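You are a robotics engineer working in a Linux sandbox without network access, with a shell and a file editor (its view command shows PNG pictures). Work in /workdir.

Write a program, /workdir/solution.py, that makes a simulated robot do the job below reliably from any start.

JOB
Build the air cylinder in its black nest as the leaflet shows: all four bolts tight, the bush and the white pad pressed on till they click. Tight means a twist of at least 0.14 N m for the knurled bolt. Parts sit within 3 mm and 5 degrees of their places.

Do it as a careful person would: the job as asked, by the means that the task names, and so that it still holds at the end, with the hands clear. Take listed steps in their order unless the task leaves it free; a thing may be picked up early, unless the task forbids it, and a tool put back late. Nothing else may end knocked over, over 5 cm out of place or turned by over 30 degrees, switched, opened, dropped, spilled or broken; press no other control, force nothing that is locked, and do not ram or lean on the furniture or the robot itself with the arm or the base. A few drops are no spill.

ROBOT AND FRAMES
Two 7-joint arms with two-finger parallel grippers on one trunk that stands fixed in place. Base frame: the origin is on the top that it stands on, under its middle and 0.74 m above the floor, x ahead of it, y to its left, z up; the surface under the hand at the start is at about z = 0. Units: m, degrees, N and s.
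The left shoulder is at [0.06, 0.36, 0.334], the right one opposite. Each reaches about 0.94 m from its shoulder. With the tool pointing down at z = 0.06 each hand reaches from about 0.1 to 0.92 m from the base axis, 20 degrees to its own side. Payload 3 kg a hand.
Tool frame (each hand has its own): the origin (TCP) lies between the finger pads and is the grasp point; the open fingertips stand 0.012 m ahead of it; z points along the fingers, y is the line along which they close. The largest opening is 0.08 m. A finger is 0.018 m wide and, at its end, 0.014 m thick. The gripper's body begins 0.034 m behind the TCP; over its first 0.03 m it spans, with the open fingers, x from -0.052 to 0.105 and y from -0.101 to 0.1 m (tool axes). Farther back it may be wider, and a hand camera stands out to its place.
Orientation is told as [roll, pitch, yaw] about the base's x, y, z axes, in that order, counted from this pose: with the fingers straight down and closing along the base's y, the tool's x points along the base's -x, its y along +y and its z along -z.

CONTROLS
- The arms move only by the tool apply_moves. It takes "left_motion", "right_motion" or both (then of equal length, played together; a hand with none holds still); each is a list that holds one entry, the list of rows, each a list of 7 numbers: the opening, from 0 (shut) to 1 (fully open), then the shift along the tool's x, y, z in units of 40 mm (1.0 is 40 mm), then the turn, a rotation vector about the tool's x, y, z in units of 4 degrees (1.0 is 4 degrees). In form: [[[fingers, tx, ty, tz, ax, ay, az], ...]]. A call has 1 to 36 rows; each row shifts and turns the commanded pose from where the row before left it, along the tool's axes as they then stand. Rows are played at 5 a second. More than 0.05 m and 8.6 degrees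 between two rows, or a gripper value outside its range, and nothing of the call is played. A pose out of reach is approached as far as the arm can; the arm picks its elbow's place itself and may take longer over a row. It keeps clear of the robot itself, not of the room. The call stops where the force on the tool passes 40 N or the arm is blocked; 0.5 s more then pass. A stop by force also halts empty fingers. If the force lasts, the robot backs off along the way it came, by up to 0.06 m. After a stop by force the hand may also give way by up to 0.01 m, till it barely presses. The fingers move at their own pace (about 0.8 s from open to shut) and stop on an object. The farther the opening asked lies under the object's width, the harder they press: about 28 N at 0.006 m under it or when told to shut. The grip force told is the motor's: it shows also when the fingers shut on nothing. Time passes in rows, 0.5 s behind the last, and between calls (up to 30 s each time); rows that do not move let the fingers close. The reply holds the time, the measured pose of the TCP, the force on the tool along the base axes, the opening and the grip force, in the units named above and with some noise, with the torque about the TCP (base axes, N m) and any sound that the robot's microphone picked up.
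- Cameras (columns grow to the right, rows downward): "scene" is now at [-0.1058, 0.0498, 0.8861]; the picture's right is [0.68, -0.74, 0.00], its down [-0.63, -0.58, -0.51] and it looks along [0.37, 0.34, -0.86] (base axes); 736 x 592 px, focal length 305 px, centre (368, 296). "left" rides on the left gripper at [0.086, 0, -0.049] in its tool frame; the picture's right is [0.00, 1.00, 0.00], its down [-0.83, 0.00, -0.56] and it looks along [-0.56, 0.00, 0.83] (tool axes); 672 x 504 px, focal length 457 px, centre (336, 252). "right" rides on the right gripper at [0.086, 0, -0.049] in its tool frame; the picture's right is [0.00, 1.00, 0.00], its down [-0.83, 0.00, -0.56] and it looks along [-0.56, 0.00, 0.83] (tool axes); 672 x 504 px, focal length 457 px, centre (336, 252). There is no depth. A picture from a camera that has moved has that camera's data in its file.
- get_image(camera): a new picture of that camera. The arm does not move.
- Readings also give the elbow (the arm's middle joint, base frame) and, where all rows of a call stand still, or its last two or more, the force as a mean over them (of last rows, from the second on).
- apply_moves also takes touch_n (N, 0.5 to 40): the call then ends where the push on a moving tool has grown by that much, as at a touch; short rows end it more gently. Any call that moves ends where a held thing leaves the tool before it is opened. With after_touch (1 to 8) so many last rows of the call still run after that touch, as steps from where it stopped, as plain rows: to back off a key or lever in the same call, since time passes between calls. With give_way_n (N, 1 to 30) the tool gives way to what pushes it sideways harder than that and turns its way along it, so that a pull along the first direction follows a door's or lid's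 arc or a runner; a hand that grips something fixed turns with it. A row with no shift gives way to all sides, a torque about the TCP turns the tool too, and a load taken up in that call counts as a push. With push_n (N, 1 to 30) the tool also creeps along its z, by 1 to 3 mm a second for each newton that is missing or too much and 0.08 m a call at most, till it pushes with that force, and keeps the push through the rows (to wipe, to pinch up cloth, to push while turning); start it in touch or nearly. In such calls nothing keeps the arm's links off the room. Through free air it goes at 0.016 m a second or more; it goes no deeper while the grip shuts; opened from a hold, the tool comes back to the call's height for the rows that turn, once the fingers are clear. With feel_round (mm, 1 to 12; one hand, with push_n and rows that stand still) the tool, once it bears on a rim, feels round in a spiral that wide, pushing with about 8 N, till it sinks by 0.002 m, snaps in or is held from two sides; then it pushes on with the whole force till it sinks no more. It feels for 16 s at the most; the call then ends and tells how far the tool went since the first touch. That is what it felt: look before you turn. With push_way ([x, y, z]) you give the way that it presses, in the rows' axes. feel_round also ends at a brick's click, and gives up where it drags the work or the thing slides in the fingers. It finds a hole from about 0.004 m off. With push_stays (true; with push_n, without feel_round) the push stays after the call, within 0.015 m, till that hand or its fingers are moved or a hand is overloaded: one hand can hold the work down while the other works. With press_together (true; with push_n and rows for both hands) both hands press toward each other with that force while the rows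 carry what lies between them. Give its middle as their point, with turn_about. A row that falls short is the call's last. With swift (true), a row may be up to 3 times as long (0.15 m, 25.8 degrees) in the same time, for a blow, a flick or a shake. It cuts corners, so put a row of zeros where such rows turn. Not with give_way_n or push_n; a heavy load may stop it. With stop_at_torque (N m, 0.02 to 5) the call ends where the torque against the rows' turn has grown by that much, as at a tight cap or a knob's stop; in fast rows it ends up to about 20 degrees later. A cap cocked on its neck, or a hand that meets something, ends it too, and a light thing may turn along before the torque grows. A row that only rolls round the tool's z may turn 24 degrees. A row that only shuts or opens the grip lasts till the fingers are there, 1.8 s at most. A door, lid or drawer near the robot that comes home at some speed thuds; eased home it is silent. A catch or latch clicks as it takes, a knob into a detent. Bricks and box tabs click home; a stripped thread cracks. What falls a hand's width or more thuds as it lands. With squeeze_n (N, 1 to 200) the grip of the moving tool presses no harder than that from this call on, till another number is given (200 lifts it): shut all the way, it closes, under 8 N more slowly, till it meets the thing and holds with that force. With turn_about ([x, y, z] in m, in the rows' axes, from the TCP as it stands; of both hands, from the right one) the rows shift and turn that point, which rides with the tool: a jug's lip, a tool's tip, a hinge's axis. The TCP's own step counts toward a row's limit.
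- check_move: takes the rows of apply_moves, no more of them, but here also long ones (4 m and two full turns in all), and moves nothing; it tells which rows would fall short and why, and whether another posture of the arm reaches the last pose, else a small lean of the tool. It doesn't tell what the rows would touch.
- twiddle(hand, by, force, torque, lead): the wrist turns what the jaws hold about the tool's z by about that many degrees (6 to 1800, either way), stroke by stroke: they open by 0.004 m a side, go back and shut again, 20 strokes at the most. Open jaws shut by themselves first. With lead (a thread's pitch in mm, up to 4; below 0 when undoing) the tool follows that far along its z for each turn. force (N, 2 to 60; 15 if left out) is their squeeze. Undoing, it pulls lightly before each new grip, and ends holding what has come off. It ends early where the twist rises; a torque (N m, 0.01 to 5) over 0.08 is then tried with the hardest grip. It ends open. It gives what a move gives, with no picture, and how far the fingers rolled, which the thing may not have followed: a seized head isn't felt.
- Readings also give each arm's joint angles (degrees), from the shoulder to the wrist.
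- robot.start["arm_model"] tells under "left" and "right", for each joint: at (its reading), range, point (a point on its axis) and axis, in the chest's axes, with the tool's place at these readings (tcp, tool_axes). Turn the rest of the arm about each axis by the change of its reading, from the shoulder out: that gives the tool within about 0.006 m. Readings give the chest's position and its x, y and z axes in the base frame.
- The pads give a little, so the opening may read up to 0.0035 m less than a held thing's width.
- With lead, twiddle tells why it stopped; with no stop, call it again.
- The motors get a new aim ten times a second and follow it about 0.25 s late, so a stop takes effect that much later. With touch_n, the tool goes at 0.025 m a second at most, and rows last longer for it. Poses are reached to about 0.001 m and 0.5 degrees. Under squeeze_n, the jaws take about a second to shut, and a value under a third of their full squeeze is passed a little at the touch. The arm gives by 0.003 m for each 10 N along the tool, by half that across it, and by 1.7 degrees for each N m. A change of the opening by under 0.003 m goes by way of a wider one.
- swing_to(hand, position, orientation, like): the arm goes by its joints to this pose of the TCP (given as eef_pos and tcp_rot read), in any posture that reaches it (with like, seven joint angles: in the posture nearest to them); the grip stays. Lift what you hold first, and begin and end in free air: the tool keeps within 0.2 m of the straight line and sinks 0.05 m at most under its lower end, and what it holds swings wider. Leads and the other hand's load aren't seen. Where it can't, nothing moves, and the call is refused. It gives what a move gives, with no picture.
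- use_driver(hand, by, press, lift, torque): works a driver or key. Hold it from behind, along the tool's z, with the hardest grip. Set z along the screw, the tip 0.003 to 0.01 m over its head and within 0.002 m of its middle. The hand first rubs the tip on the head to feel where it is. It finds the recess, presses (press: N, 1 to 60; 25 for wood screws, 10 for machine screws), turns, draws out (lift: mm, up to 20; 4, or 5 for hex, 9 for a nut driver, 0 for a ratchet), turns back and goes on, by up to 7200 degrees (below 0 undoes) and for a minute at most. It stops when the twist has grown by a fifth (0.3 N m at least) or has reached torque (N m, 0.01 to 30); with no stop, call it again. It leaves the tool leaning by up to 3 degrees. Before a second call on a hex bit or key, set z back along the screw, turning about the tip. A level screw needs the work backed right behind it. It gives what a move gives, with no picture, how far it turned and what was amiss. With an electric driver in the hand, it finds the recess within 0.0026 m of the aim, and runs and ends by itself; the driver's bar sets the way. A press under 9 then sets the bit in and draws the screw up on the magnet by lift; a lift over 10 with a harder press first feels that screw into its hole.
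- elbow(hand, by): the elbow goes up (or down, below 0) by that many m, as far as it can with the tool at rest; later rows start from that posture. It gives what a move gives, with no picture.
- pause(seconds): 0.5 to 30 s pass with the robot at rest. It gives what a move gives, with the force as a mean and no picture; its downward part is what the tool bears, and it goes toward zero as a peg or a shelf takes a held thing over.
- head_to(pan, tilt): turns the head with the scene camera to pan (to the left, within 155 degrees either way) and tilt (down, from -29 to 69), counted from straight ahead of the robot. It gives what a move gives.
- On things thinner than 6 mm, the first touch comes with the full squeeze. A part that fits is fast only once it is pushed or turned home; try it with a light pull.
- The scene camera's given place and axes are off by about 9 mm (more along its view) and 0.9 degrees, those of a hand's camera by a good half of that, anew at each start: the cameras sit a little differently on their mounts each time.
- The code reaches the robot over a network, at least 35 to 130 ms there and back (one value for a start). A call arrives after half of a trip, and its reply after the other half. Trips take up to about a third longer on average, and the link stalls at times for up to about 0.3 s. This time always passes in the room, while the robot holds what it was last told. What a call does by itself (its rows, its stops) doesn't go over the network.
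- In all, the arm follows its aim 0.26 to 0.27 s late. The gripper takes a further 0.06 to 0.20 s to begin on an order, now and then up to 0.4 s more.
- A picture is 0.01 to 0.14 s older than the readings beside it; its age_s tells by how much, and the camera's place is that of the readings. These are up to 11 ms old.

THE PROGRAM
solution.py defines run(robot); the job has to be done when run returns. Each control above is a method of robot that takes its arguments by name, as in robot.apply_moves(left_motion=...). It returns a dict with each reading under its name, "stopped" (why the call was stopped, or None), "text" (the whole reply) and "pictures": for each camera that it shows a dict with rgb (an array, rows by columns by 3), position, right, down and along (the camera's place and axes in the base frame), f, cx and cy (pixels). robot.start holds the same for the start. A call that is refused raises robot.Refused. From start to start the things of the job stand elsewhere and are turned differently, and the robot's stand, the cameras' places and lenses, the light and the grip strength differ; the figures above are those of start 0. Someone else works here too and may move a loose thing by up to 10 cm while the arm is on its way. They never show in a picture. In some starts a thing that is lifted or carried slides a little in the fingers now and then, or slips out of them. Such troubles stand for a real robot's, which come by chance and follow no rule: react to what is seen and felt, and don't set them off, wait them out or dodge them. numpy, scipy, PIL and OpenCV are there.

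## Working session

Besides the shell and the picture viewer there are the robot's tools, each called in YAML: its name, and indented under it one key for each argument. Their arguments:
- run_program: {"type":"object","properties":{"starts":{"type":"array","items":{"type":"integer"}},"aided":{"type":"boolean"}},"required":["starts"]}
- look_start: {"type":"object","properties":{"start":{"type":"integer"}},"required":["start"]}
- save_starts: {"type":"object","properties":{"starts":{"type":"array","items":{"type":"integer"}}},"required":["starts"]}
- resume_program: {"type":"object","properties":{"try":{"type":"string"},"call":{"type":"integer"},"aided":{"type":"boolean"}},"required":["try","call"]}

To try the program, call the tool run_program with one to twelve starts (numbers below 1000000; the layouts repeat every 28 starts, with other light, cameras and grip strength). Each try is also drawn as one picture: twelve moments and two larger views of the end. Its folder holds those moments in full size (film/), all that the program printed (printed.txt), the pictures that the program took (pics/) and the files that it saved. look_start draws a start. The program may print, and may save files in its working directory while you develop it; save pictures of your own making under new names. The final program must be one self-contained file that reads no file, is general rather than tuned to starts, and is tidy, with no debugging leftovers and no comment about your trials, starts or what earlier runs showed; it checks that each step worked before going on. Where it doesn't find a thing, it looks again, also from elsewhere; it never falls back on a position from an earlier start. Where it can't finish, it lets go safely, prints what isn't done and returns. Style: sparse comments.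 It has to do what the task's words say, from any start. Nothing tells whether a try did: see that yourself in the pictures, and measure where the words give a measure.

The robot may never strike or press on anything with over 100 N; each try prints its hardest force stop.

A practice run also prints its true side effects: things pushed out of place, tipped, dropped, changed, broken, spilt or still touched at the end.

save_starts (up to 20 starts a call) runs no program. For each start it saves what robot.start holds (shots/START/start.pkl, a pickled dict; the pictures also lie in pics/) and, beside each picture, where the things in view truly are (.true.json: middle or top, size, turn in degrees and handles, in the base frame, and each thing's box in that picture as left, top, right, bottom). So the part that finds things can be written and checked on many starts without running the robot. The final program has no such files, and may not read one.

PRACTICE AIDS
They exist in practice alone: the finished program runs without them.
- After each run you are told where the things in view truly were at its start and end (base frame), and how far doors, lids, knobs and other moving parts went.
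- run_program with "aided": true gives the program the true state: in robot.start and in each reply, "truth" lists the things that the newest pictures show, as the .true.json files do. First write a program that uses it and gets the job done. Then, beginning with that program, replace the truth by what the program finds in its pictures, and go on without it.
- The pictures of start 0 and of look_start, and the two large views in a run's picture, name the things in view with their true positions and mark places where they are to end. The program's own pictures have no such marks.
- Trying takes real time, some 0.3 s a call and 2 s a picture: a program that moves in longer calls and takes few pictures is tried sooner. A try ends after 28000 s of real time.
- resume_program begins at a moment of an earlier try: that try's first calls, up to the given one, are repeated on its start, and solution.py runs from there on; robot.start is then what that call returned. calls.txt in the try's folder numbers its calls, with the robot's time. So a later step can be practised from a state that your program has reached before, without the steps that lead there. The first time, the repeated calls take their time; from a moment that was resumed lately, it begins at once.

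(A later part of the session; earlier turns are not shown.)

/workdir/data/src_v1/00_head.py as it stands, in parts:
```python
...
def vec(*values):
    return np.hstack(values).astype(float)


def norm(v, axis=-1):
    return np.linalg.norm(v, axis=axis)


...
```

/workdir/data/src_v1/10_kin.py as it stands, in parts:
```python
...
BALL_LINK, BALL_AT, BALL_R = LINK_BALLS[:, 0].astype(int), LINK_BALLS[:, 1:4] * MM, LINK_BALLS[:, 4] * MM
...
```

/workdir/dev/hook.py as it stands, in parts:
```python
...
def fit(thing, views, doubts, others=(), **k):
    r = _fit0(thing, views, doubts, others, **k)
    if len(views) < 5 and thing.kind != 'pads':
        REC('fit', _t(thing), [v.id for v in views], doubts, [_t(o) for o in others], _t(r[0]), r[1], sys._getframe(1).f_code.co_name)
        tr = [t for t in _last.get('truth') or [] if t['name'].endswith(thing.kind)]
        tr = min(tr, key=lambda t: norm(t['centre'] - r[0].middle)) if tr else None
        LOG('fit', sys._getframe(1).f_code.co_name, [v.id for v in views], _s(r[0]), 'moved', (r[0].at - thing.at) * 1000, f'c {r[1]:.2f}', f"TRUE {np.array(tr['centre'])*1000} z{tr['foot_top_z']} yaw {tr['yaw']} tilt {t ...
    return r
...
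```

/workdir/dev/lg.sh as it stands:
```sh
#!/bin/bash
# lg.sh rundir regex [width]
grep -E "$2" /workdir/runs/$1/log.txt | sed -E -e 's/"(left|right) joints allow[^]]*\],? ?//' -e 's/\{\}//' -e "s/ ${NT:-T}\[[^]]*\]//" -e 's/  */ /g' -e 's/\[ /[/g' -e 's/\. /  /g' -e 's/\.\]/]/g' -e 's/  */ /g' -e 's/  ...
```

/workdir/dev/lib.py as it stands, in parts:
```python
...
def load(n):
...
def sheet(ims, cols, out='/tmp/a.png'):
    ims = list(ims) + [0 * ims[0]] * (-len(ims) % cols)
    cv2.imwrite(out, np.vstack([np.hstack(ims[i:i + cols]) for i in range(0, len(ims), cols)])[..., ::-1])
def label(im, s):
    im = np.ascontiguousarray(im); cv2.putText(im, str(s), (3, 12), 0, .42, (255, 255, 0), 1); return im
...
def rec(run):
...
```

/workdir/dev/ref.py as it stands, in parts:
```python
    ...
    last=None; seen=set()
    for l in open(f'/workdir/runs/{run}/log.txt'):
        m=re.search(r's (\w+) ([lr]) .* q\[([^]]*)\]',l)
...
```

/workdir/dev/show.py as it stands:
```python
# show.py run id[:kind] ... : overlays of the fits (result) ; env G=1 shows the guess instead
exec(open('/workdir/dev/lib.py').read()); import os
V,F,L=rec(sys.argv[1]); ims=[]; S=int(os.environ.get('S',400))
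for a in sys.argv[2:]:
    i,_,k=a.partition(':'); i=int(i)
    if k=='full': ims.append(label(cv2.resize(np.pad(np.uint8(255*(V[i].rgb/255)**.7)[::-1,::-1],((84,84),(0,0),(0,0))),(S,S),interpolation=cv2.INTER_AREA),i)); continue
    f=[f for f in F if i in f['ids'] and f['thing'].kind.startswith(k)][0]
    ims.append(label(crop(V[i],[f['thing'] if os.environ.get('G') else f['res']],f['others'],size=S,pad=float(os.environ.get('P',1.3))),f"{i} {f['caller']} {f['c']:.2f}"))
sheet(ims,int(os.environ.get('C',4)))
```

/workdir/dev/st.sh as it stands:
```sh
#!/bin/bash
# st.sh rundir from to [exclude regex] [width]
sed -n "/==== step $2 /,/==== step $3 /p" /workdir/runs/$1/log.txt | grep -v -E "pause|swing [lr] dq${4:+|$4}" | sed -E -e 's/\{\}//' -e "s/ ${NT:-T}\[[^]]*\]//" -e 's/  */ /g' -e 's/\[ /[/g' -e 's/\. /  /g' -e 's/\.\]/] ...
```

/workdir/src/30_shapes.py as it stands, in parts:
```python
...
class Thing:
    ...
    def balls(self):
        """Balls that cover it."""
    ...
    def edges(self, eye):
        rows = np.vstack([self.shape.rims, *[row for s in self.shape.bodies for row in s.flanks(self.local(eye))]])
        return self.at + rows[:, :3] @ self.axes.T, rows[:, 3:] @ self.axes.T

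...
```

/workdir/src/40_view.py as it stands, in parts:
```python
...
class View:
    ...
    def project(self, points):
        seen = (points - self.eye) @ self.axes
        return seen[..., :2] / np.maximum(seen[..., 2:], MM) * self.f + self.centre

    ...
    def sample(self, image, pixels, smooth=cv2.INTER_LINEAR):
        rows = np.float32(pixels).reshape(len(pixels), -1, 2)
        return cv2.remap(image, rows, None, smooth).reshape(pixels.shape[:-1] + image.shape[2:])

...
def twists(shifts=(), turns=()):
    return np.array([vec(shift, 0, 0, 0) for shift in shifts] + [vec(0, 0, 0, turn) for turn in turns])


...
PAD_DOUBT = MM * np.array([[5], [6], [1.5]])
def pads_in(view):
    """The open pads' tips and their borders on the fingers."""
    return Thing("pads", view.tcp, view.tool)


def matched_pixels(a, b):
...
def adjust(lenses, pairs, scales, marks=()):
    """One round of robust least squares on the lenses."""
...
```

```bash
cd /workdir && dev/lg.sh 024_start140 ">>|!!|^fit (locate|measure)|TOUCH|stopped|push_n" 230 | head -40
```

```text
>> take stance rear head left rise 70 [180.3 616 24] [0 0 -41.4] q[52 86 -83 169 96 85 -158] cost 2.9 held [0 0 12]
fit locate [81] rear head [182.9 618.5 0] yaw -40.4 moved [2.7 2.5 0] c 0.32 TRUE [175 623 12] z[0.0, 0.024] yaw -130.0 tilt 0
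fit locate [85] rear head [182.7 617.9 0] yaw -41.0 moved [-0.2 -0.6 0] c 0.23 TRUE [175 623 12] z[0.0, 0.024] yaw -130.0 tilt 0
!! TROUBLE in take the rear head is no longer where it was
>> TRUTH SEARCH rear head [181.1 618.5 0] yaw -40.4 tilt 0.0 from [182.9 618.5 12] {name: rear head, centre: [0.175, 0.623, 0.012], size: [0.058, 0.073, 0.024], yaw: -130.0, tilt: 0, foot_top_z: [0.0, 0.024]} [93, 97, 102]
>> take stance rear head left rise 70 [179.7 619.7 25.7] [0 -18 -40.4] q[-81 -7 14 170 41 29 -146] cost 2.7 held [2.5 0 13.6]
fit locate [116] rear head [184.3 617.1 0] yaw -40.5 moved [3.2 -1.3 0] c 0.38 TRUE [175 623 12] z[0.0, 0.024] yaw -130.0 tilt 0
fit locate [120] rear head [183.9 617.1 0] yaw -40.9 moved [-0.4 -0 0] c 0.29 TRUE [175 623 12] z[0.0, 0.024] yaw -130.0 tilt 0
fit measure_held [126] rear head [183.8 617.1 70.9] yaw -40.9 lean [-0.1 0.4] moved [0.3 -0.3 -0.3] c 0.18 TRUE [175 625 83] z[0.071, 0.095] yaw -131.0 tilt 0
fit measure_held [126] rear head [185.6 616 69.7] yaw -41.0 lean [0.2 0.1] moved [2.1 -1.3 -1.4] c 0.30 TRUE [175 625 83] z[0.071, 0.095] yaw -131.0 tilt 0
fit measure_held [126] rear head [185.8 615.6 68.9] yaw -41.0 lean [1 -0.8] moved [2.3 -1.7 -2.3] c 0.29 TRUE [175 625 83] z[0.071, 0.095] yaw -131.0 tilt 0
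>> put rear head stance rear head left rise 45 [326.3 465.2 33.7] [-0 -18 0] q[31 2 -41 164 128 6 -137] cost 2.9 held [2.5 0 13.6]
fit measure_held [135] rear head [329.8 465.5 52.9] yaw -0.3 lean [0.2 0.4] moved [-0.3 0.1 0.1] c 0.33 TRUE [317 465 66] z[0.054, 0.078] yaw -90.0 tilt 0
fit measure_held [135] rear head [329.4 465.7 53] yaw -0.4 lean [0.3 0.4] moved [-0.7 0.3 0.2] c 0.34 TRUE [317 465 66] z[0.054, 0.078] yaw -90.0 tilt 0
fit measure_held [135] rear head [329.4 465.7 53] yaw -0.4 lean [0.3 0.4] moved [-0.7 0.3 0.2] c 0.34 TRUE [317 465 66] z[0.054, 0.078] yaw -90.0 tilt 0
fit locate [135] nest [330.6 467.3 0] yaw 0.4 moved [2.5 2.1 0] c 0.20 
fit measure_held [139] rear head [327 465.3 26.9] yaw 0.2 lean [-0 0.2] moved [-0.3 0.1 0.1] c 0.33 TRUE [314 465 40] z[0.027, 0.052] yaw -90.0 tilt 1
fit measure_held [139] rear head [326.2 465.6 27.1] yaw 0.1 lean [0 0.1] moved [-1.1 0.4 0.2] c 0.35 TRUE [314 465 40] z[0.027, 0.052] yaw -90.0 tilt 1
fit measure_held [139] rear head [326.2 465.6 27.1] yaw 0.1 lean [0 0.1] moved [-1.1 0.4 0.2] c 0.35 TRUE [314 465 40] z[0.027, 0.052] yaw -90.0 tilt 1
fit locate [139] nest [327.8 465.5 0] yaw -0.9 moved [-0.3 0.3 0] c 0.18 
 142 184s apply l touch_n: 6.0 o0 d[5.9 -0.2 17.8] -> [324.2 464.1 43.1] [0.5 -18.3 0.3] F[0.2 -0.7 -2.4] w58.2 TOUCH 
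fit measure_held [144] rear head [327.9 464.8 18.3] yaw 0.1 lean [0.5 0.3] moved [-0.3 -0.1 0.6] c 0.31 TRUE [315 464 31] z[0.018, 0.044] yaw -90.0 tilt 1
fit measure_held [144] rear head [327.4 464.9 18.1] yaw 0.0 lean [1.3 0.3] moved [-0.9 0 0.4] c 0.35 TRUE [315 464 31] z[0.018, 0.044] yaw -90.0 tilt 1
fit measure_held [144] rear head [327.3 464.9 18.1] yaw 0.0 lean [1.3 0.3] moved [-0.9 0 0.4] c 0.35 TRUE [315 464 31] z[0.018, 0.044] yaw -90.0 tilt 1
 145 196s apply l push_n: 10.0, feel_round: 3.0 o0 d[0 0 0] -> [326.3 464.7 37.6] [0.1 -17 0.5] F[-1.9 0.4 2.1] w58.0 stopped in row 5 (left hand): it sank and bears again, or is held from two sides; the commanded pose is now th {
 146 198s apply l touch_n: 6.0 o0 d[2.9 -0.1 8.8] -> [326.3 464.7 37.7] [0 -17 0.5] F[0 -0.2 -1.3] w58.0 TOUCH 
fit measure_held [148] rear head [329.7 465.5 12.4] yaw 0.1 lean [1.7 0.8] moved [0 0.2 -0] c 0.07 TRUE [316 465 27] z[0.008, 0.046] yaw -89.0 tilt 11
fit measure_held [148] rear head [329.8 465.4 12.3] yaw 0.1 lean [6.3 0.9] moved [0.1 0.1 -0.1] c 0.18 TRUE [316 465 27] z[0.008, 0.046] yaw -89.0 tilt 11
fit measure_held [148] rear head [327.2 465.3 1.7] yaw 0.1 lean [0.2 0.8] moved [-2.4 -0 -10.7] c 0.08 TRUE [316 465 27] z[0.008, 0.046] yaw -89.0 tilt 11
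!! TROUBLE in put the rear head does not go in
>> put rear head stance rear head left rise 25 [322.3 464.1 33] [0.8 -23.4 0.3] q[11 6 -26 164 147 14 -161] cost 4.7 held [-0.2 0.8 14.2]
fit measure_held [153] rear head [328.4 465.3 33.2] yaw -0.3 lean [-0.1 0.2] moved [-0.1 0.1 -0.2] c 0.13 TRUE [314 464 46] z[0.031, 0.062] yaw -90.0 tilt 5
fit measure_held [153] rear head [333.3 465.4 35.1] yaw -0.4 lean [-4.3 0.1] moved [4.8 0.3 1.7] c 0.27 TRUE [314 464 46] z[0.031, 0.062] yaw -90.0 tilt 5
fit measure_held [153] rear head [335.1 465.1 34.4] yaw -0.2 lean [-4.3 0.1] moved [6.7 -0.1 1] c 0.22 TRUE [314 464 46] z[0.031, 0.062] yaw -90.0 tilt 5
fit locate [153] nest [326.7 467.5 -0] yaw 0.3 moved [-1.5 2.3 -0] c 0.20 
fit measure_held [157] rear head [328.9 465.4 26.2] yaw 0.0 lean [0.1 0.1] moved [-0.1 0 -0] c 0.27 TRUE [310 464 39] z[0.021, 0.057] yaw -89.0 tilt 9
fit measure_held [157] rear head [328.7 465.4 26.2] yaw 0.0 lean [0.2 0.1] moved [-0.3 0.1 0] c 0.27 TRUE [310 464 39] z[0.021, 0.057] yaw -89.0 tilt 9
fit measure_held [157] rear head [328.7 465.4 26.2] yaw 0.0 lean [0.2 0.1] moved [-0.3 0.1 0] c 0.27 TRUE [310 464 39] z[0.021, 0.057] yaw -89.0 tilt 9
fit locate [157] nest [327.4 465.2 0] yaw -0.8 moved [-0.8 0.1 0] c 0.18 
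 160 211s apply l touch_n: 6.0 o0 d[6.1 -0.2 17.6] -> [319.9 464.5 39.6] [0.7 -19.1 0.7] F[-0.1 0.6 -2.2] w58.0 TOUCH 
```

```bash
cd /workdir && dev/lg.sh 024_start166 ">>|!!|====|^fit locate" 200 | grep -v "^>> take\|^>> put" | sed -n '1,48p'
```

```text
==== step 0 rear head after call 76 real 168 cpu 16
fit locate [83] magnet ring [452.1 221.2 0] yaw -0.0 moved [-0.4 0.2 0] c 0.43 TRUE [452 221 5] z[0.0, 0.009] yaw 9.0 tilt 0
fit locate [87] magnet ring [452.2 221 0] yaw -0.0 moved [0.1 -0.2 0] c 0.37 TRUE [452 221 5] z[0.0, 0.009] yaw 9.0 tilt 0
>> set_down stance magnet ring right rise 70 [211.9 49.7 15.6] [-0 36 67.5] q[69 26 -0 122 1 69 1] cost 1.4 held [-2.6 0 11.8]
fit locate [106] magnet ring [210.2 46.4 0] yaw -0.0 moved [0.2 1.2 0] c 0.46 TRUE [210 46 5] z[0.0, 0.009] yaw -67.0 tilt 0
fit locate [112] rear head [326.5 397 0] yaw -90.4 moved [0.1 0 0] c 0.45 TRUE [326 404 12] z[0.0, 0.024] yaw 180.0 tilt 0
fit locate [116] rear head [326.3 397 0] yaw -90.4 moved [-0.2 -0 0] c 0.44 TRUE [326 404 12] z[0.0, 0.024] yaw 180.0 tilt 0
fit locate [128] nest [329.5 215.2 0] yaw 0.1 moved [-0.6 0 0] c 0.37 
fit locate [132] nest [329.4 215.1 0] yaw 0.4 moved [-0.1 -0.1 0] c 0.37 
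fit locate [145] rear head [330 215.8 8] yaw 0.1 moved [0.6 0.7 0] c 0.46 TRUE [322 215 20] z[0.008, 0.032] yaw -90.0 tilt 0
==== step 1 cushion ring after call 145 real 453 cpu 37
fit locate [148] cushion ring [216.9 247.4 0] yaw -0.0 moved [-0.3 0.1 0] c 0.60 TRUE [217 247 5] z[0.0, 0.01] yaw 92.0 tilt 0
fit locate [152] cushion ring [216.9 248.1 0] yaw -0.0 moved [-0.1 0.7 0] c 0.51 TRUE [217 247 5] z[0.0, 0.01] yaw 92.0 tilt 0
fit locate [162] rear head [330.1 215.9 8] yaw 0.1 moved [0.1 0 0] c 0.48 TRUE [322 215 20] z[0.008, 0.032] yaw -90.0 tilt 0
fit locate [166] rear head [330 216 8] yaw 0.0 moved [-0.1 0.1 0] c 0.43 TRUE [322 215 20] z[0.008, 0.032] yaw -90.0 tilt 0
>> press cushion ring
fit locate [180] cushion ring [329.4 216.4 22] yaw 0.0 moved [-0.6 0.5 0] c 0.58 TRUE [330 216 27] z[0.022, 0.032] yaw 82.0 tilt 0
==== step 2 barrel after call 180 real 526 cpu 39
fit locate [195] barrel [414.5 418.5 0] yaw -0.0 moved [0.2 0.8 0] c 0.48 TRUE [414 418 35] z[0.0, 0.07] yaw -147.0 tilt 0
fit locate [199] barrel [414.4 418.7 0] yaw -0.0 moved [-0 0.2 0] c 0.47 TRUE [414 418 35] z[0.0, 0.07] yaw -147.0 tilt 0
!! TROUBLE in take the barrel has left the fingers
>> TRUTH SEARCH barrel [413.3 418.4 0] yaw -0.0 tilt 0.0 from [414.4 419.3 105.5] {name: cylinder barrel, centre: [0.413, 0.418, 0.035], size: [0.038, 0.038, 0.07], yaw: -150.0, tilt: 0, foot_top_z: [
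fit locate [225] barrel [413.2 418.5 0] yaw -0.0 moved [-0.1 0.1 0] c 0.49 TRUE [413 418 35] z[0.0, 0.07] yaw -150.0 tilt 0
fit locate [229] barrel [413.5 418.7 0] yaw -0.0 moved [0.3 0.2 0] c 0.48 TRUE [413 418 35] z[0.0, 0.07] yaw -150.0 tilt 0
fit locate [238] rear head [329.6 215.6 8] yaw -0.1 moved [-0.4 -0.4 0] c 0.47 TRUE [322 216 20] z[0.008, 0.032] yaw -90.0 tilt 0
fit locate [242] rear head [330 215.4 8] yaw -0.0 moved [0.4 -0.2 0] c 0.45 TRUE [322 216 20] z[0.008, 0.032] yaw -90.0 tilt 0
fit locate [251] barrel [330.5 214.7 26] yaw -0.0 moved [0.5 -0.7 0] c 0.52 TRUE [330 215 61] z[0.026, 0.096] yaw 165.0 tilt 0
==== step 3 piston after call 251 real 660 cpu 43
fit locate [268] piston [237 501.4 0] yaw -0.0 moved [-0.9 0 0] c 0.28 TRUE [238 501 56] z[0.0, 0.112] yaw 156.0 tilt 0
fit locate [272] piston [237.3 499.5 0] yaw -0.0 moved [0.2 -1.9 0] c 0.31 TRUE [238 501 56] z[0.0, 0.112] yaw 156.0 tilt 0
fit locate [284] barrel [330.5 214.7 26] yaw -0.0 moved [0 0 0] c 0.00 TRUE [330 215 61] z[0.026, 0.096] yaw 165.0 tilt 0
fit locate [288] barrel [330.2 214.4 26] yaw -0.0 moved [-0.4 -0.3 0] c 0.50 TRUE [330 215 61] z[0.026, 0.096] yaw 165.0 tilt 0
fit locate [297] piston [329.4 214.1 32] yaw -0.0 moved [-0.8 -0.3 0] c 0.50 TRUE [329 214 88] z[0.032, 0.144] yaw -106.0 tilt 0
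==== step 4 magnet ring after call 297 real 813 cpu 54
fit locate [303] magnet ring [210.1 46.2 0] yaw -0.0 moved [-0.1 -0.2 0] c 0.55 TRUE [210 46 5] z[0.0, 0.009] yaw -67.0 tilt 0
fit locate [307] magnet ring [209.8 46.3 0] yaw -0.0 moved [-0.3 0 0] c 0.58 TRUE [210 46 5] z[0.0, 0.009] yaw -67.0 tilt 0
fit locate [320] piston [328.8 214.3 32] yaw -0.0 moved [-0.6 0.2 0] c 0.51 TRUE [329 214 88] z[0.032, 0.144] yaw -106.0 tilt 0
fit locate [324] piston [329.3 214.7 32] yaw -0.0 moved [0.5 0.4 0] c 0.51 TRUE [329 214 88] z[0.032, 0.144] yaw -106.0 tilt 0
==== step 5 spring after call 334 real 902 cpu 56
fit locate [339] spring [418.6 359.5 0] yaw -0.0 moved [0.2 0.5 0] c 0.45 TRUE [418 359 20] z[0.0, 0.04] yaw -116.0 tilt 0
fit locate [343] spring [419 359.3 0] yaw -0.0 moved [0.3 -0.2 0] c 0.42 TRUE [418 359 20] z[0.0, 0.04] yaw -116.0 tilt 0
fit locate [356] piston [328.5 214.3 32] yaw -0.0 moved [-0.8 -0.4 0] c 0.58 TRUE [329 214 88] z[0.032, 0.144] yaw -106.0 tilt 0
fit locate [360] piston [328.8 214.2 32] yaw -0.0 moved [0.2 -0 0] c 0.54 TRUE [329 214 88] z[0.032, 0.144] yaw -106.0 tilt 0
==== step 6 front head after call 370 real 999 cpu 59
fit locate [375] front head [86.5 129.8 0] yaw 0.7 moved [0.4 0.5 0] c 0.59 TRUE [86 130 11] z[0.0, 0.022] yaw -179.0 tilt 0
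fit locate [379] front head [86.4 129.7 0] yaw 0.7 moved [-0.1 -0.1 0] c 0.56 TRUE [86 130 11] z[0.0, 0.022] yaw -179.0 tilt 0
fit locate [391] barrel [329 214.8 26] yaw -0.0 moved [-1.2 0.4 0] c 0.55 TRUE [329 215 61] z[0.026, 0.096] yaw 166.0 tilt 0
fit locate [395] barrel [328.9 215 26] yaw -0.0 moved [-0.1 0.2 0] c 0.49 TRUE [329 215 61] z[0.026, 0.096] yaw 166.0 tilt 0
```

View /workdir/runs/024_start166/film.png

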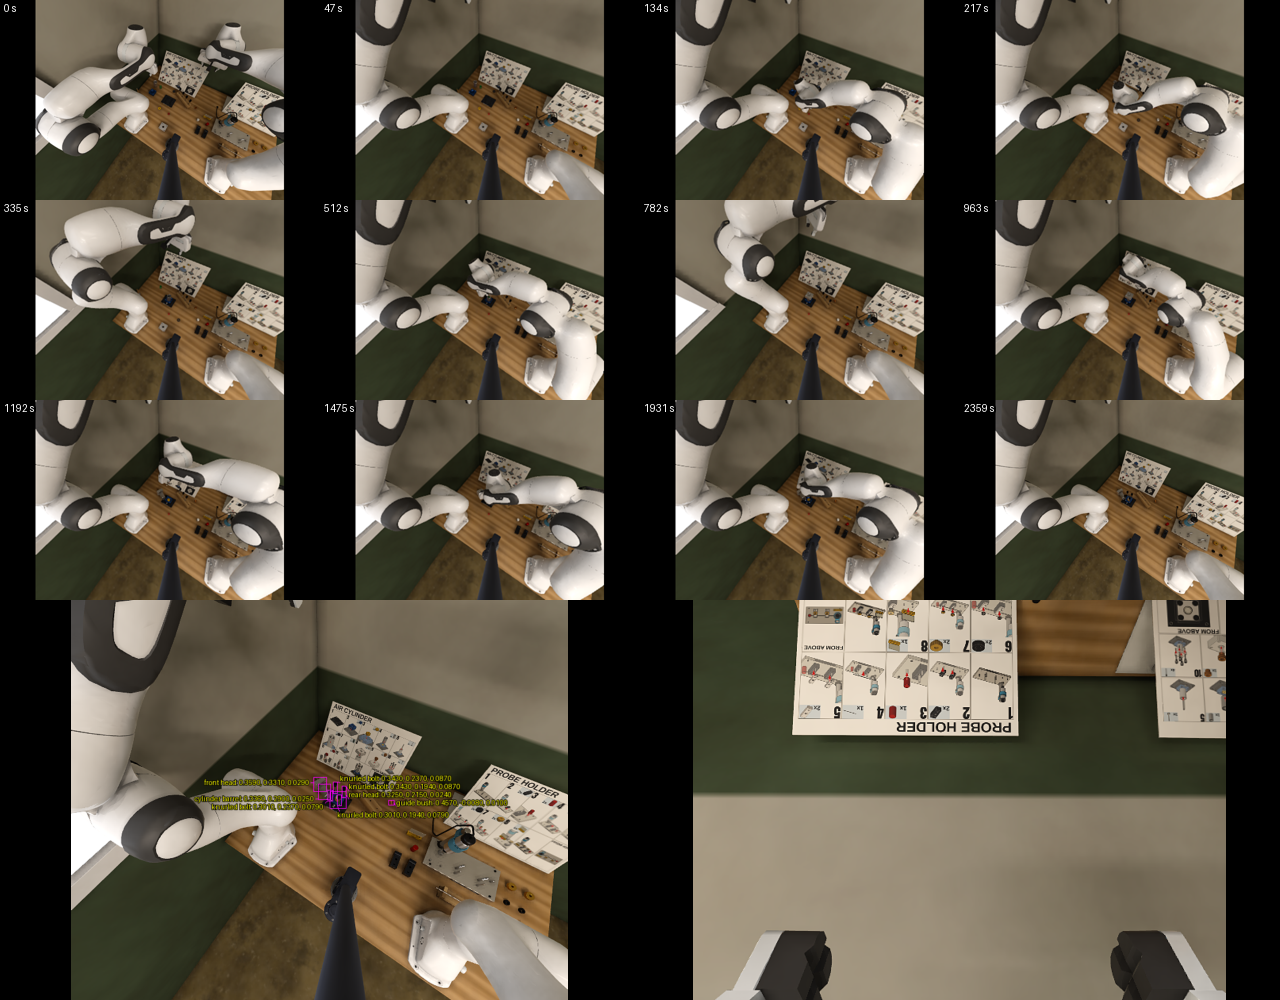

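```bash
cd /workdir && grep -h "^lens" runs/024_*/log.txt | sed 's/  */ /g'; cat > /tmp/a.py <<'E'
exec(open('/workdir/dev/lib.py').read())
V,F,L=rec('024_start166'); last={}
for i in V.ids:
    if 400<i<900:
        for t in V.raw[i][6] or []:
            if t['name'] in('front head','cylinder barrel','rear head','guide bush','piston'):
                if t['name'] not in last or norm(vec(t['centre'])-last[t['name']])>.003: print(i,t['name'],t['centre'],t['tilt'])
                last[t['name']]=vec(t['centre'])
V,F,L=rec('024_start140')
ims=[label(cv2.resize(V[i].rgb[::-1,::-1],(336,252),interpolation=cv2.INTER_AREA),i) for i in V.ids if i<=61]; sheet(ims,4)
E
python /tmp/a.py;  dev/st.sh 024_start166 7 8 "measure_held|err" 200 | head -24
```

```text
lens [ 7.7 -6.3 -1.9 8.7 -3.9 2.6] [3.5 1.4 9.6 3.5 1.7 1.6]
lens [-5.9 -2.6 -4.1 1.6 0.6 -0.2] [ 2.5 -1.4 3. 0.8 -2.4 3.8]
lens [ 9. 0.8 8.9 3.6 -0.4 -4.1] [-3.9 1. -8. 1. 0.5 4. ]
lens [-6. 1.7 3.9 -1.2 4.7 -2.1] [-5.6 -1.8 -4.8 3.3 3.3 -1.7]
lens [ 1.8 5.3 -2.4 0.7 -4.5 3.7] [ -0.5 -0.9 -12.6 0.5 0.6 -7.5]
lens [-0.5 1.1 1.3 3. 4.8 0.6] [ 2.8 -1.4 -1. -5.3 1.1 2.6]
lens [-0.4 0.2 -9.7 2.1 -4.8 -1.3] [ 2.1 2. -8.8 0.1 1.9 -4.2]
lens [-3.5 1.9 5. -6.2 6.2 -2.2] [-10.4 3.8 -9.1 -1.4 0.8 -7. ]
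lens [-5.3 0.7 1.6 3.2 -1.7 0.1] [ 1.3 1.5 -11.8 -4. -0.5 -4.4]
lens [-0.7 -0.9 7.9 -1.5 2.4 0.8] [ 5. -1.9 5.1 2.2 -2.6 3.4]
lens [-5.6 -3. 4.3 -3.3 4.8 0.2] [-2.6 1.8 2.7 0.4 -5.4 -1.4]
lens [-1.1 0.4 -1.8 -0.4 2.2 -1.2] [-3.8 -2.5 -2.8 4. 1.7 -0.7]
408 rear head [0.322, 0.215, 0.02] 0
408 cylinder barrel [0.33, 0.215, 0.061] 0
408 piston [0.33, 0.215, 0.088] 0
408 front head [0.33, 0.215, 0.101] 0
408 guide bush [0.393, -0.034, 0.011] 0
425 guide bush [0.392, -0.034, 0.08] 0
431 guide bush [0.453, 0.018, 0.012] 90
470 guide bush [0.459, 0.005, 0.01] 71
562 guide bush [0.457, -0.002, 0.01] 71
635 guide bush [0.46, -0.007, 0.01] 71
848 piston [0.332, 0.217, 0.089] 4
848 front head [0.333, 0.219, 0.105] 16
852 cylinder barrel [0.333, 0.223, 0.065] 16
852 piston [0.341, 0.236, 0.089] 25
852 front head [0.345, 0.243, 0.102] 34
856 cylinder barrel [0.336, 0.29, 0.025] 96
856 piston [0.35, 0.317, 0.026] 91
856 front head [0.359, 0.331, 0.029] 90
==== step 7 bush after call 408 real 1196 cpu 61
>> take stance bush right rise 70 [392.7 -34.3 25.2] [0 0 142.5] q[44 13 0 144 0 23 -98] cost 1.2 held [0 0 14.6]
fit locate [415] bush [392.8 -34.2 0] yaw -0.0 moved [0.1 0.1 0] c 0.47 TRUE [393 -34 11] z[0.0, 0.021] yaw 96.0 tilt 0
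 416 apply r o36 d[0 -0.1 0] -> [392.9 -34.6 95.1] [0 0 142.5] F[0.5 -0.6 0.1] w35.5 
 417 apply r touch_n: 4.0 o36 d[0 0 50] -> [392.7 -33.7 45.4] [0 0 142.5] F[0.6 -0.7 0.1] w35.5 
fit locate [419] bush [392.6 -34.4 0] yaw -0.0 moved [-0.2 -0.2 0] c 0.52 TRUE [393 -34 11] z[0.0, 0.021] yaw 96.0 tilt 0
 420 apply r o36 d[-0.1 0.3 0] -> [392.6 -33.8 45.6] [0 0 142.5] F[0.1 -0.1 -0.4] w35.5 
 421 apply r touch_n: 4.0 o36 d[0 0 20] -> [393.4 -35.1 25.3] [0.1 0 142.5] F[-0.3 0.3 -0.3] w35.5 
 422 apply r o0 -> [393.2 -34.8 25.3] [0 0 142.5] F[-0.1 -0.1 0.2] w22.3 
 423 apply r o0 d[0 0 -70] -> [392.3 -34.7 94.9] [0 0 142.5] F[0.7 -0.5 -0.3] w22.3 
>> put bush stance bush right rise 79 [328.8 214.2 125.2] [0 0 22.5] q[63 23 2 107 -1 50 43] cost 0.3 held [0 0 14.6]
!! TROUBLE in put the bush has left the fingers
 427 apply r o8 -> [456.2 24.4 188] [-7.1 -2.4 103.8] F[0 -0.2 0] w7.7 
 428 apply r o80 -> [456.2 24.4 188] [-7.1 -2.4 103.8] F[-0.9 -1 -0.2] w79.8 
fit _search2 [431, 435, 439] bush [445.3 11.6 12] yaw 39.0 lean [44.5 36.1] moved [-0.2 1.1 0] c 0.43 TRUE [453 18 12] z[-0.005, 0.029] yaw 129.0 tilt 90
fit _search2 [431, 435, 439] bush [445.2 11.6 12] yaw 38.7 lean [44.7 35.8] moved [1.4 -1.1 0] c 0.43 TRUE [453 18 12] z[-0.005, 0.029] yaw 129.0 tilt 90
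fit _search2 [431, 435, 439] bush [462.9 24.1 12] yaw -142.4 lean [-45.4 -35] moved [0.7 0.8 0] c 0.27 TRUE [453 18 12] z[-0.005, 0.029] yaw 129.0 tilt 90
fit _search2 [431, 435, 439] bush [445.4 11.5 12] yaw 39.7 lean [44.1 36.6] moved [-2.3 2.7 0] c 0.42 TRUE [453 18 12] z[-0.005, 0.029] yaw 129.0 tilt 90
fit _search2 [431, 435, 439] bush [462.7 24.3 12] yaw -141.6 lean [-44.9 -35.6] moved [2.2 -1.2 0] c 0.26 TRUE [453 18 12] z[-0.005, 0.029] yaw 129.0 tilt 90
fit _search2 [431, 435, 439] bush [453.4 8.1 12] yaw 98.6 lean [-8.6 56.6] moved [-2.4 0.3 0] c 0.20 TRUE [453 18 12] z[-0.005, 0.029] yaw 129.0 tilt 90
fit _search2 [431, 435, 439] bush [444.9 12.1 12] yaw 34.8 lean [47.1 32.7] moved [2.1 -3.2 0] c 0.36 TRUE [453 18 12] z[-0.005, 0.029] yaw 129.0 tilt 90
fit _search2 [431, 435, 439] bush [462.6 25.2 12] yaw -135.2 lean [-40.7 -40.4] moved [4.3 -1.9 0] c 0.24 TRUE [453 18 12] z[-0.005, 0.029] yaw 129.0 tilt 90
>> TRUTH SEARCH bush [445.2 11.6 12] yaw 38.7 lean [44.7 35.8] tilt 90.0 from [457.6 26.1 173.2] {name: guide bush, centre: [0.453, 0.018, 0.012], size: [0.024, 0.024, 0.021], yaw: 129.0, tilt: 90, fo
>> draw stance bush left rise 70 [459.1 25.5 42.4] [-22 18 165] q[44 18 1 132 -50 38 -104] cost 4.4 held [-12.7 18.3 22.6]
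```

View /tmp/a.png

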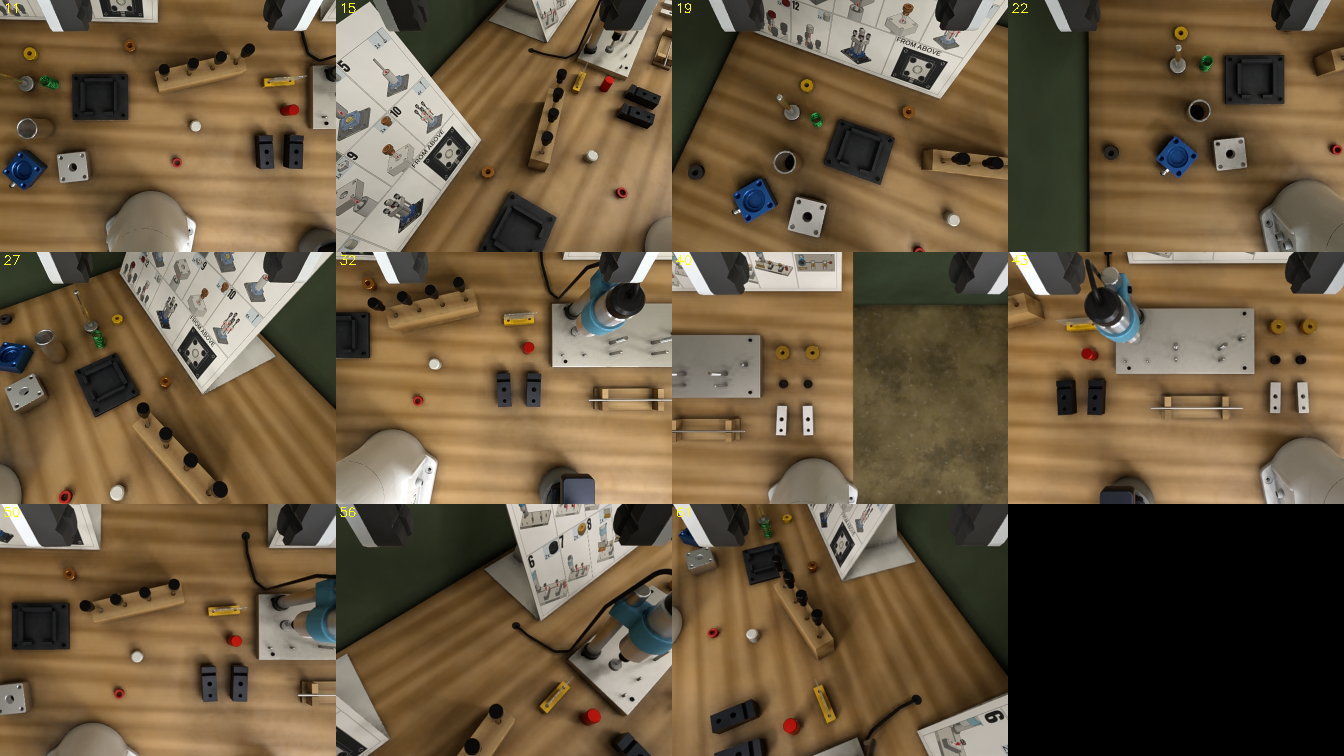

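```bash
cd /workdir && dev/st.sh 024_start166 8 9 "err|o80|o30" 190 | sed -n '5,30p'; cat > /tmp/a.py <<'E'
exec(open('/workdir/dev/lib.py').read())
def survey_views(run):
    V,F,L=rec(run); n=pickle.load(open(f'/workdir/runs/{run}/state0.pkl','rb'))['calls']; import re
    hand={int(m[1])+1:m[2] for m in re.finditer(r'  (\d+) \d+s pause ([lr])',open(f'/workdir/runs/{run}/log.txt').read())}
    lens={'l':np.zeros(6),'r':np.zeros(6)}; vs=[]
    for i in V.ids:
        if i<=n: V[i].lens=lens[hand[i]]; V[i].hand=hand[i]; vs.append(V[i])
    return vs,lens,L
vs,lens,L=survey_views('024_start140'); S=[1e3,1e3,1e3,10,10,10]
pairs=[(a,b,matched_pixels(a,b)) for a,b in itertools.combinations(vs,2)]
adjust(list(lens.values()),pairs,(12,6,3,1.5)); print(lens['l']*S,lens['r']*S)
adjust(list(lens.values()),pairs,(2,1)); print(lens['l']*S,lens['r']*S)
def show(v):
    P=pads_in(v); out=[]
    for s in(1,-1):
        c=v.project(v.tcp+v.tool@vec(.009,s*.048,.004)); g=np.linspace(-70,70,320); uv=np.stack(np.meshgrid(c[0]+g,c[1]+g),-1); im=np.uint8(255*(v.sample(v.rgb,uv)/255)**.6)
        for p in (v.project(P.edges(v.eye)[0][:32])-c+70)/140*319: cv2.circle(im,tuple(np.int32(p)),1,(255,0,255),-1)
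        out.append(im)
    return out
ims=show(vs[0])
for v in vs:
    r=fit(pads_in(v),[v],twists(PAD_DOUBT*v.given_axes.T)); print(v.hand,(v.tcp-r[0].at)@v.given_axes*1000,round(r[1],2),v.opening,v.f)
lens['l'][:]=L['left']; ims+=show(vs[0]); sheet(ims,4)
E
python /tmp/a.py
```

```text
 831 apply r o0 -> [371.7 35.8 127.3] [0.1 0.1 75] F[-0.5 0.9 0.7] w16.7 
 832 apply r o0 d[0 0 -70] -> [370.2 37.1 196.8] [0.1 0.1 75] F[0.2 0.5 -0.5] w16.7 
fit measure_held [834] bolt [371.2 38.3 75.4] yaw 0.1 lean [-0.5 -0.1] moved [0.9 0.1 0] c 0.27 TRUE [369 39 136] z[0.075, 0.198] yaw 64.0 tilt 1
fit measure_held [834] bolt [371.5 39.4 76] yaw 0.1 lean [-0.7 -1] moved [1.1 1.3 0.6] c 0.28 TRUE [369 39 136] z[0.075, 0.198] yaw 64.0 tilt 1
fit measure_held [834] bolt [371.5 39.4 76.2] yaw 0.1 lean [-0.7 -1.2] moved [1.1 1.2 0.9] c 0.28 TRUE [369 39 136] z[0.075, 0.198] yaw 64.0 tilt 1
>> put bolt 1 stance bolt right rise 155 [351.4 236.7 144] [0 0 60] q[64 22 0 94 0 65 4] cost 0.2 held [0 0 59]
fit measure_held [839] bolt [353.6 237.4 177.6] yaw -14.9 lean [-0.9 0.1] moved [0.5 -0.2 0] c 0.24 TRUE [351 238 238] z[0.177, 0.3] yaw 49.0 tilt 1
fit measure_held [839] bolt [354.8 239.7 178.9] yaw -14.9 lean [-1.9 -1.7] moved [1.7 2.1 1.3] c 0.25 TRUE [351 238 238] z[0.177, 0.3] yaw 49.0 tilt 1
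fit measure_held [839] bolt [354.8 239.8 179.5] yaw -14.9 lean [-2.1 -2] moved [1.7 2.1 1.9] c 0.25 TRUE [351 238 238] z[0.177, 0.3] yaw 49.0 tilt 1
fit locate [839] front head [330 215.3 90] yaw -0.2 moved [0.2 0 0] c 0.59 TRUE [330 215 101] z[0.09, 0.112] yaw -90.0 tilt 0
 840 apply r o0 d[0.6 -0.4 0] -> [351.5 236 298.6] [0.7 0.3 60.1] F[-0.5 0.8 -0.4] w16.7 
 841 apply r touch_n: 5.0 o0 d[-0.3 -0.8 57.7] -> [351.4 235 241.4] [0.7 0.3 60.1] F[-0.1 -0.3 -0.7] w16.7 
fit measure_held [843] bolt [352.5 236.7 120.5] yaw -14.9 lean [-0.4 -0.2] moved [0.3 0.5 0] c 0.27 TRUE [350 237 181] z[0.12, 0.243] yaw 49.0 tilt 2
fit measure_held [843] bolt [353.2 238 121.9] yaw -14.9 lean [-1.2 -1.7] moved [1.1 1.9 1.5] c 0.27 TRUE [350 237 181] z[0.12, 0.243] yaw 49.0 tilt 2
fit measure_held [843] bolt [353.1 237.8 122.5] yaw -14.9 lean [-1.4 -1.9] moved [1 1.6 2.1] c 0.27 TRUE [350 237 181] z[0.12, 0.243] yaw 49.0 tilt 2
fit locate [843] front head [330 215.3 90] yaw -0.2 moved [0 0 0] c 0.57 TRUE [330 215 101] z[0.09, 0.112] yaw -90.0 tilt 0
 844 apply r o0 d[0 -0.2 0] -> [351.3 235 241.3] [0.9 0.7 60.1] F[0.2 0.3 -1.6] w16.7 
 845 apply r touch_n: 5.0 o0 d[0 -0.1 4] -> [351.4 235.2 237.7] [0.9 0.7 60.1] F[1 -0.4 -1.1] w16.7 
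 846 apply r touch_n: 6.0 o0 d[-0.9 -1.5 97.3] -> [352.8 236 221.2] [0.8 0.6 60.1] F[0.2 -0.4 3.6] w16.7 TOUCH 
fit measure_held [848] bolt [353.7 237.8 100.5] yaw -14.9 lean [-0.3 -0.1] moved [0.5 0.8 0.5] c 0.24 TRUE [353 240 161] z[0.099, 0.223] yaw 49.0 tilt 4
fit measure_held [848] bolt [356 243.8 99.8] yaw -14.9 lean [-1.4 -3] moved [2.9 6.7 -0.2] c 0.28 TRUE [353 240 161] z[0.099, 0.223] yaw 49.0 tilt 4
fit measure_held [848] bolt [357.1 244.2 103.3] yaw -14.9 lean [-2.8 -5] moved [4 7.1 3.3] c 0.24 TRUE [353 240 161] z[0.099, 0.223] yaw 49.0 tilt 4
 849 apply r push_n: 10.0, feel_round: 3.0 o0 -> [352.1 240.7 209.1] [0.8 0.3 60] F[0.5 0 1.5] w17.1 stopped in row 5 (right hand): it sank and bears again, or is held from two sides; the co
 850 apply r touch_n: 6.0 o0 d[-0.6 -1.1 69.3] -> [352.5 241.8 208.4] [0.8 -0.1 60] F[0 1 1.2] w17.1 TOUCH 
fit measure_held [852] bolt [353 243 88.1] yaw -15.0 lean [-0.7 -0.2] moved [0.1 -0.2 -0.2] c 0.16 TRUE [358 254 151] z[0.089, 0.212] yaw 49.0 tilt 15
fit measure_held [852] bolt [360.4 254.9 89.6] yaw -14.9 lean [-3.9 -5.2] moved [7.5 11.7 1.2] c 0.23 TRUE [358 254 151] z[0.089, 0.212] yaw 49.0 tilt 15Traceback (most recent call last):
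  File "/tmp/a.py", line 9, in <module>
    vs,lens,L=survey_views('024_start140'); S=[1e3,1e3,1e3,10,10,10]
              ~~~~~~~~~~~~^^^^^^^^^^^^^^^^
  File "/tmp/a.py", line 7, in survey_views
    if i<=n: V[i].lens=lens[hand[i]]; V[i].hand=hand[i]; vs.append(V[i])
                            ~~~~^^^
KeyError: 11
```

View /tmp/a.png

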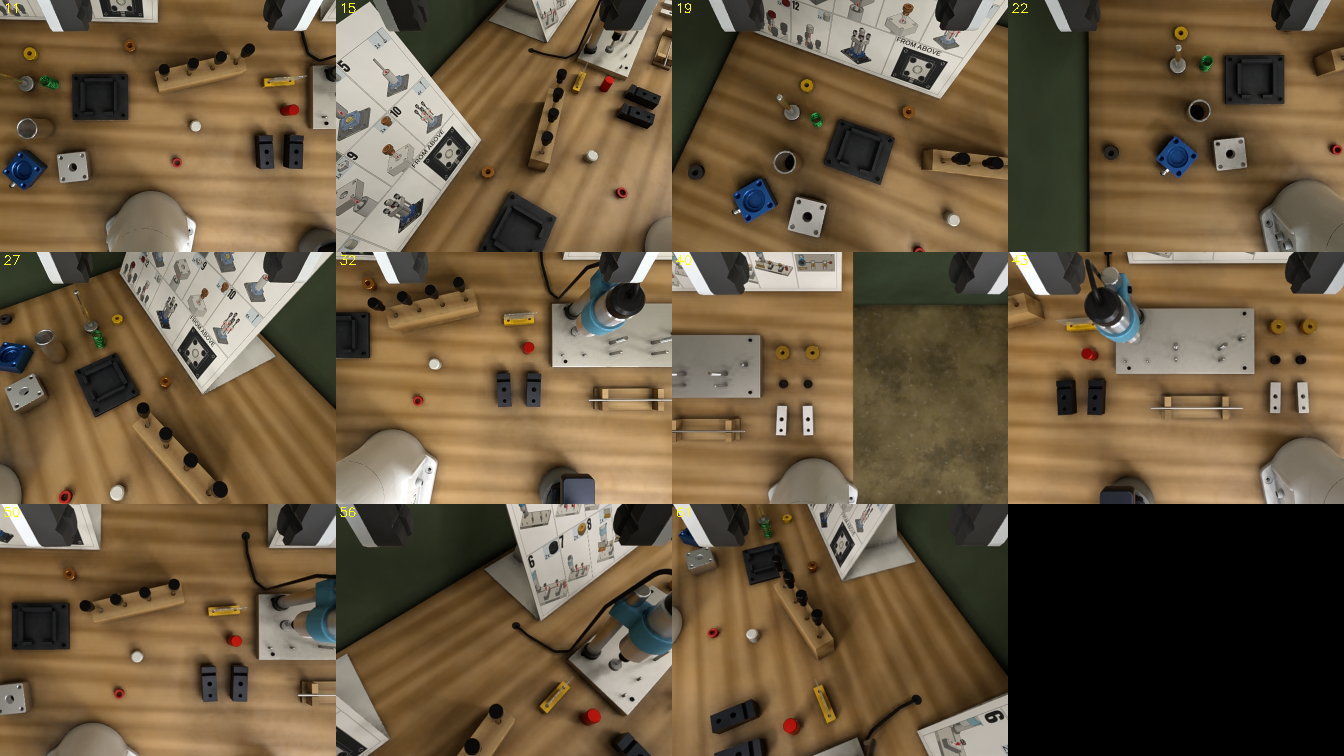

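```bash
cd /workdir && cat >> dev/lib.py <<'E'
def survey_views(run):
    V,F,L=rec(run); n=pickle.load(open(f'/workdir/runs/{run}/state0.pkl','rb'))['calls']
    lens={'l':np.zeros(6),'r':np.zeros(6)}; vs=[]
    for i in V.ids:
        if i<=n: V[i].hand='l' if V[i].balls[-len(BALL_R),1]>0 else 'r'; V[i].lens=lens[V[i].hand]; vs.append(V[i])
    return vs,lens,L
E
python - <<'E'
s=open('/tmp/a.py').read(); i=s.index('def survey_views'); j=s.index("vs,lens,L=survey_views('024")
open('/tmp/a.py','w').write(s[:i]+s[j:])
E
python /tmp/a.py; cp /tmp/a.png /tmp/b.png; S=426 C=3 P=1.1 python dev/show.py 024_start166 834 843:bolt 843:front; python -c "
import cv2,numpy as np
a=cv2.imread('/tmp/a.png');b=cv2.imread('/tmp/b.png');cv2.imwrite('/tmp/a.png',np.vstack([b[:,:1278],a]))"
```

```text
[ 3.97 -9.53 -2.9   1.25  0.2   1.97] [-0.25 -2.23  9.09 -4.27  6.08  1.94]
[ 4.63 -9.1  -4.88  3.33 -0.41  2.38] [ 0.71 -1.67 10.64 -2.29  4.33  1.72]
l [ 0.36  0.04 -1.15] 0.73 0.0798 457.4
l [ 0.36  0.01 -1.15] 0.68 0.0798 457.4
l [ 0.34  0.06 -1.17] 0.74 0.0798 457.4
l [ 0.35  0.05 -1.17] 0.7 0.0798 457.4
l [ 0.32  0.06 -1.11] 0.74 0.0798 457.4
l [ 0.35  0.11 -1.27] 0.68 0.0798 457.4
r [ 2.36  2.19 -0.68] 0.61 0.0798 457.4
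r [ 2.37  2.22 -0.72] 0.68 0.0798 457.4
r [ 2.37  2.65 -1.36] 0.6 0.0798 457.4
r [ 2.38  2.24 -0.75] 0.66 0.0798 457.4
r [ 2.35  2.13 -0.65] 0.57 0.0798 457.4
```

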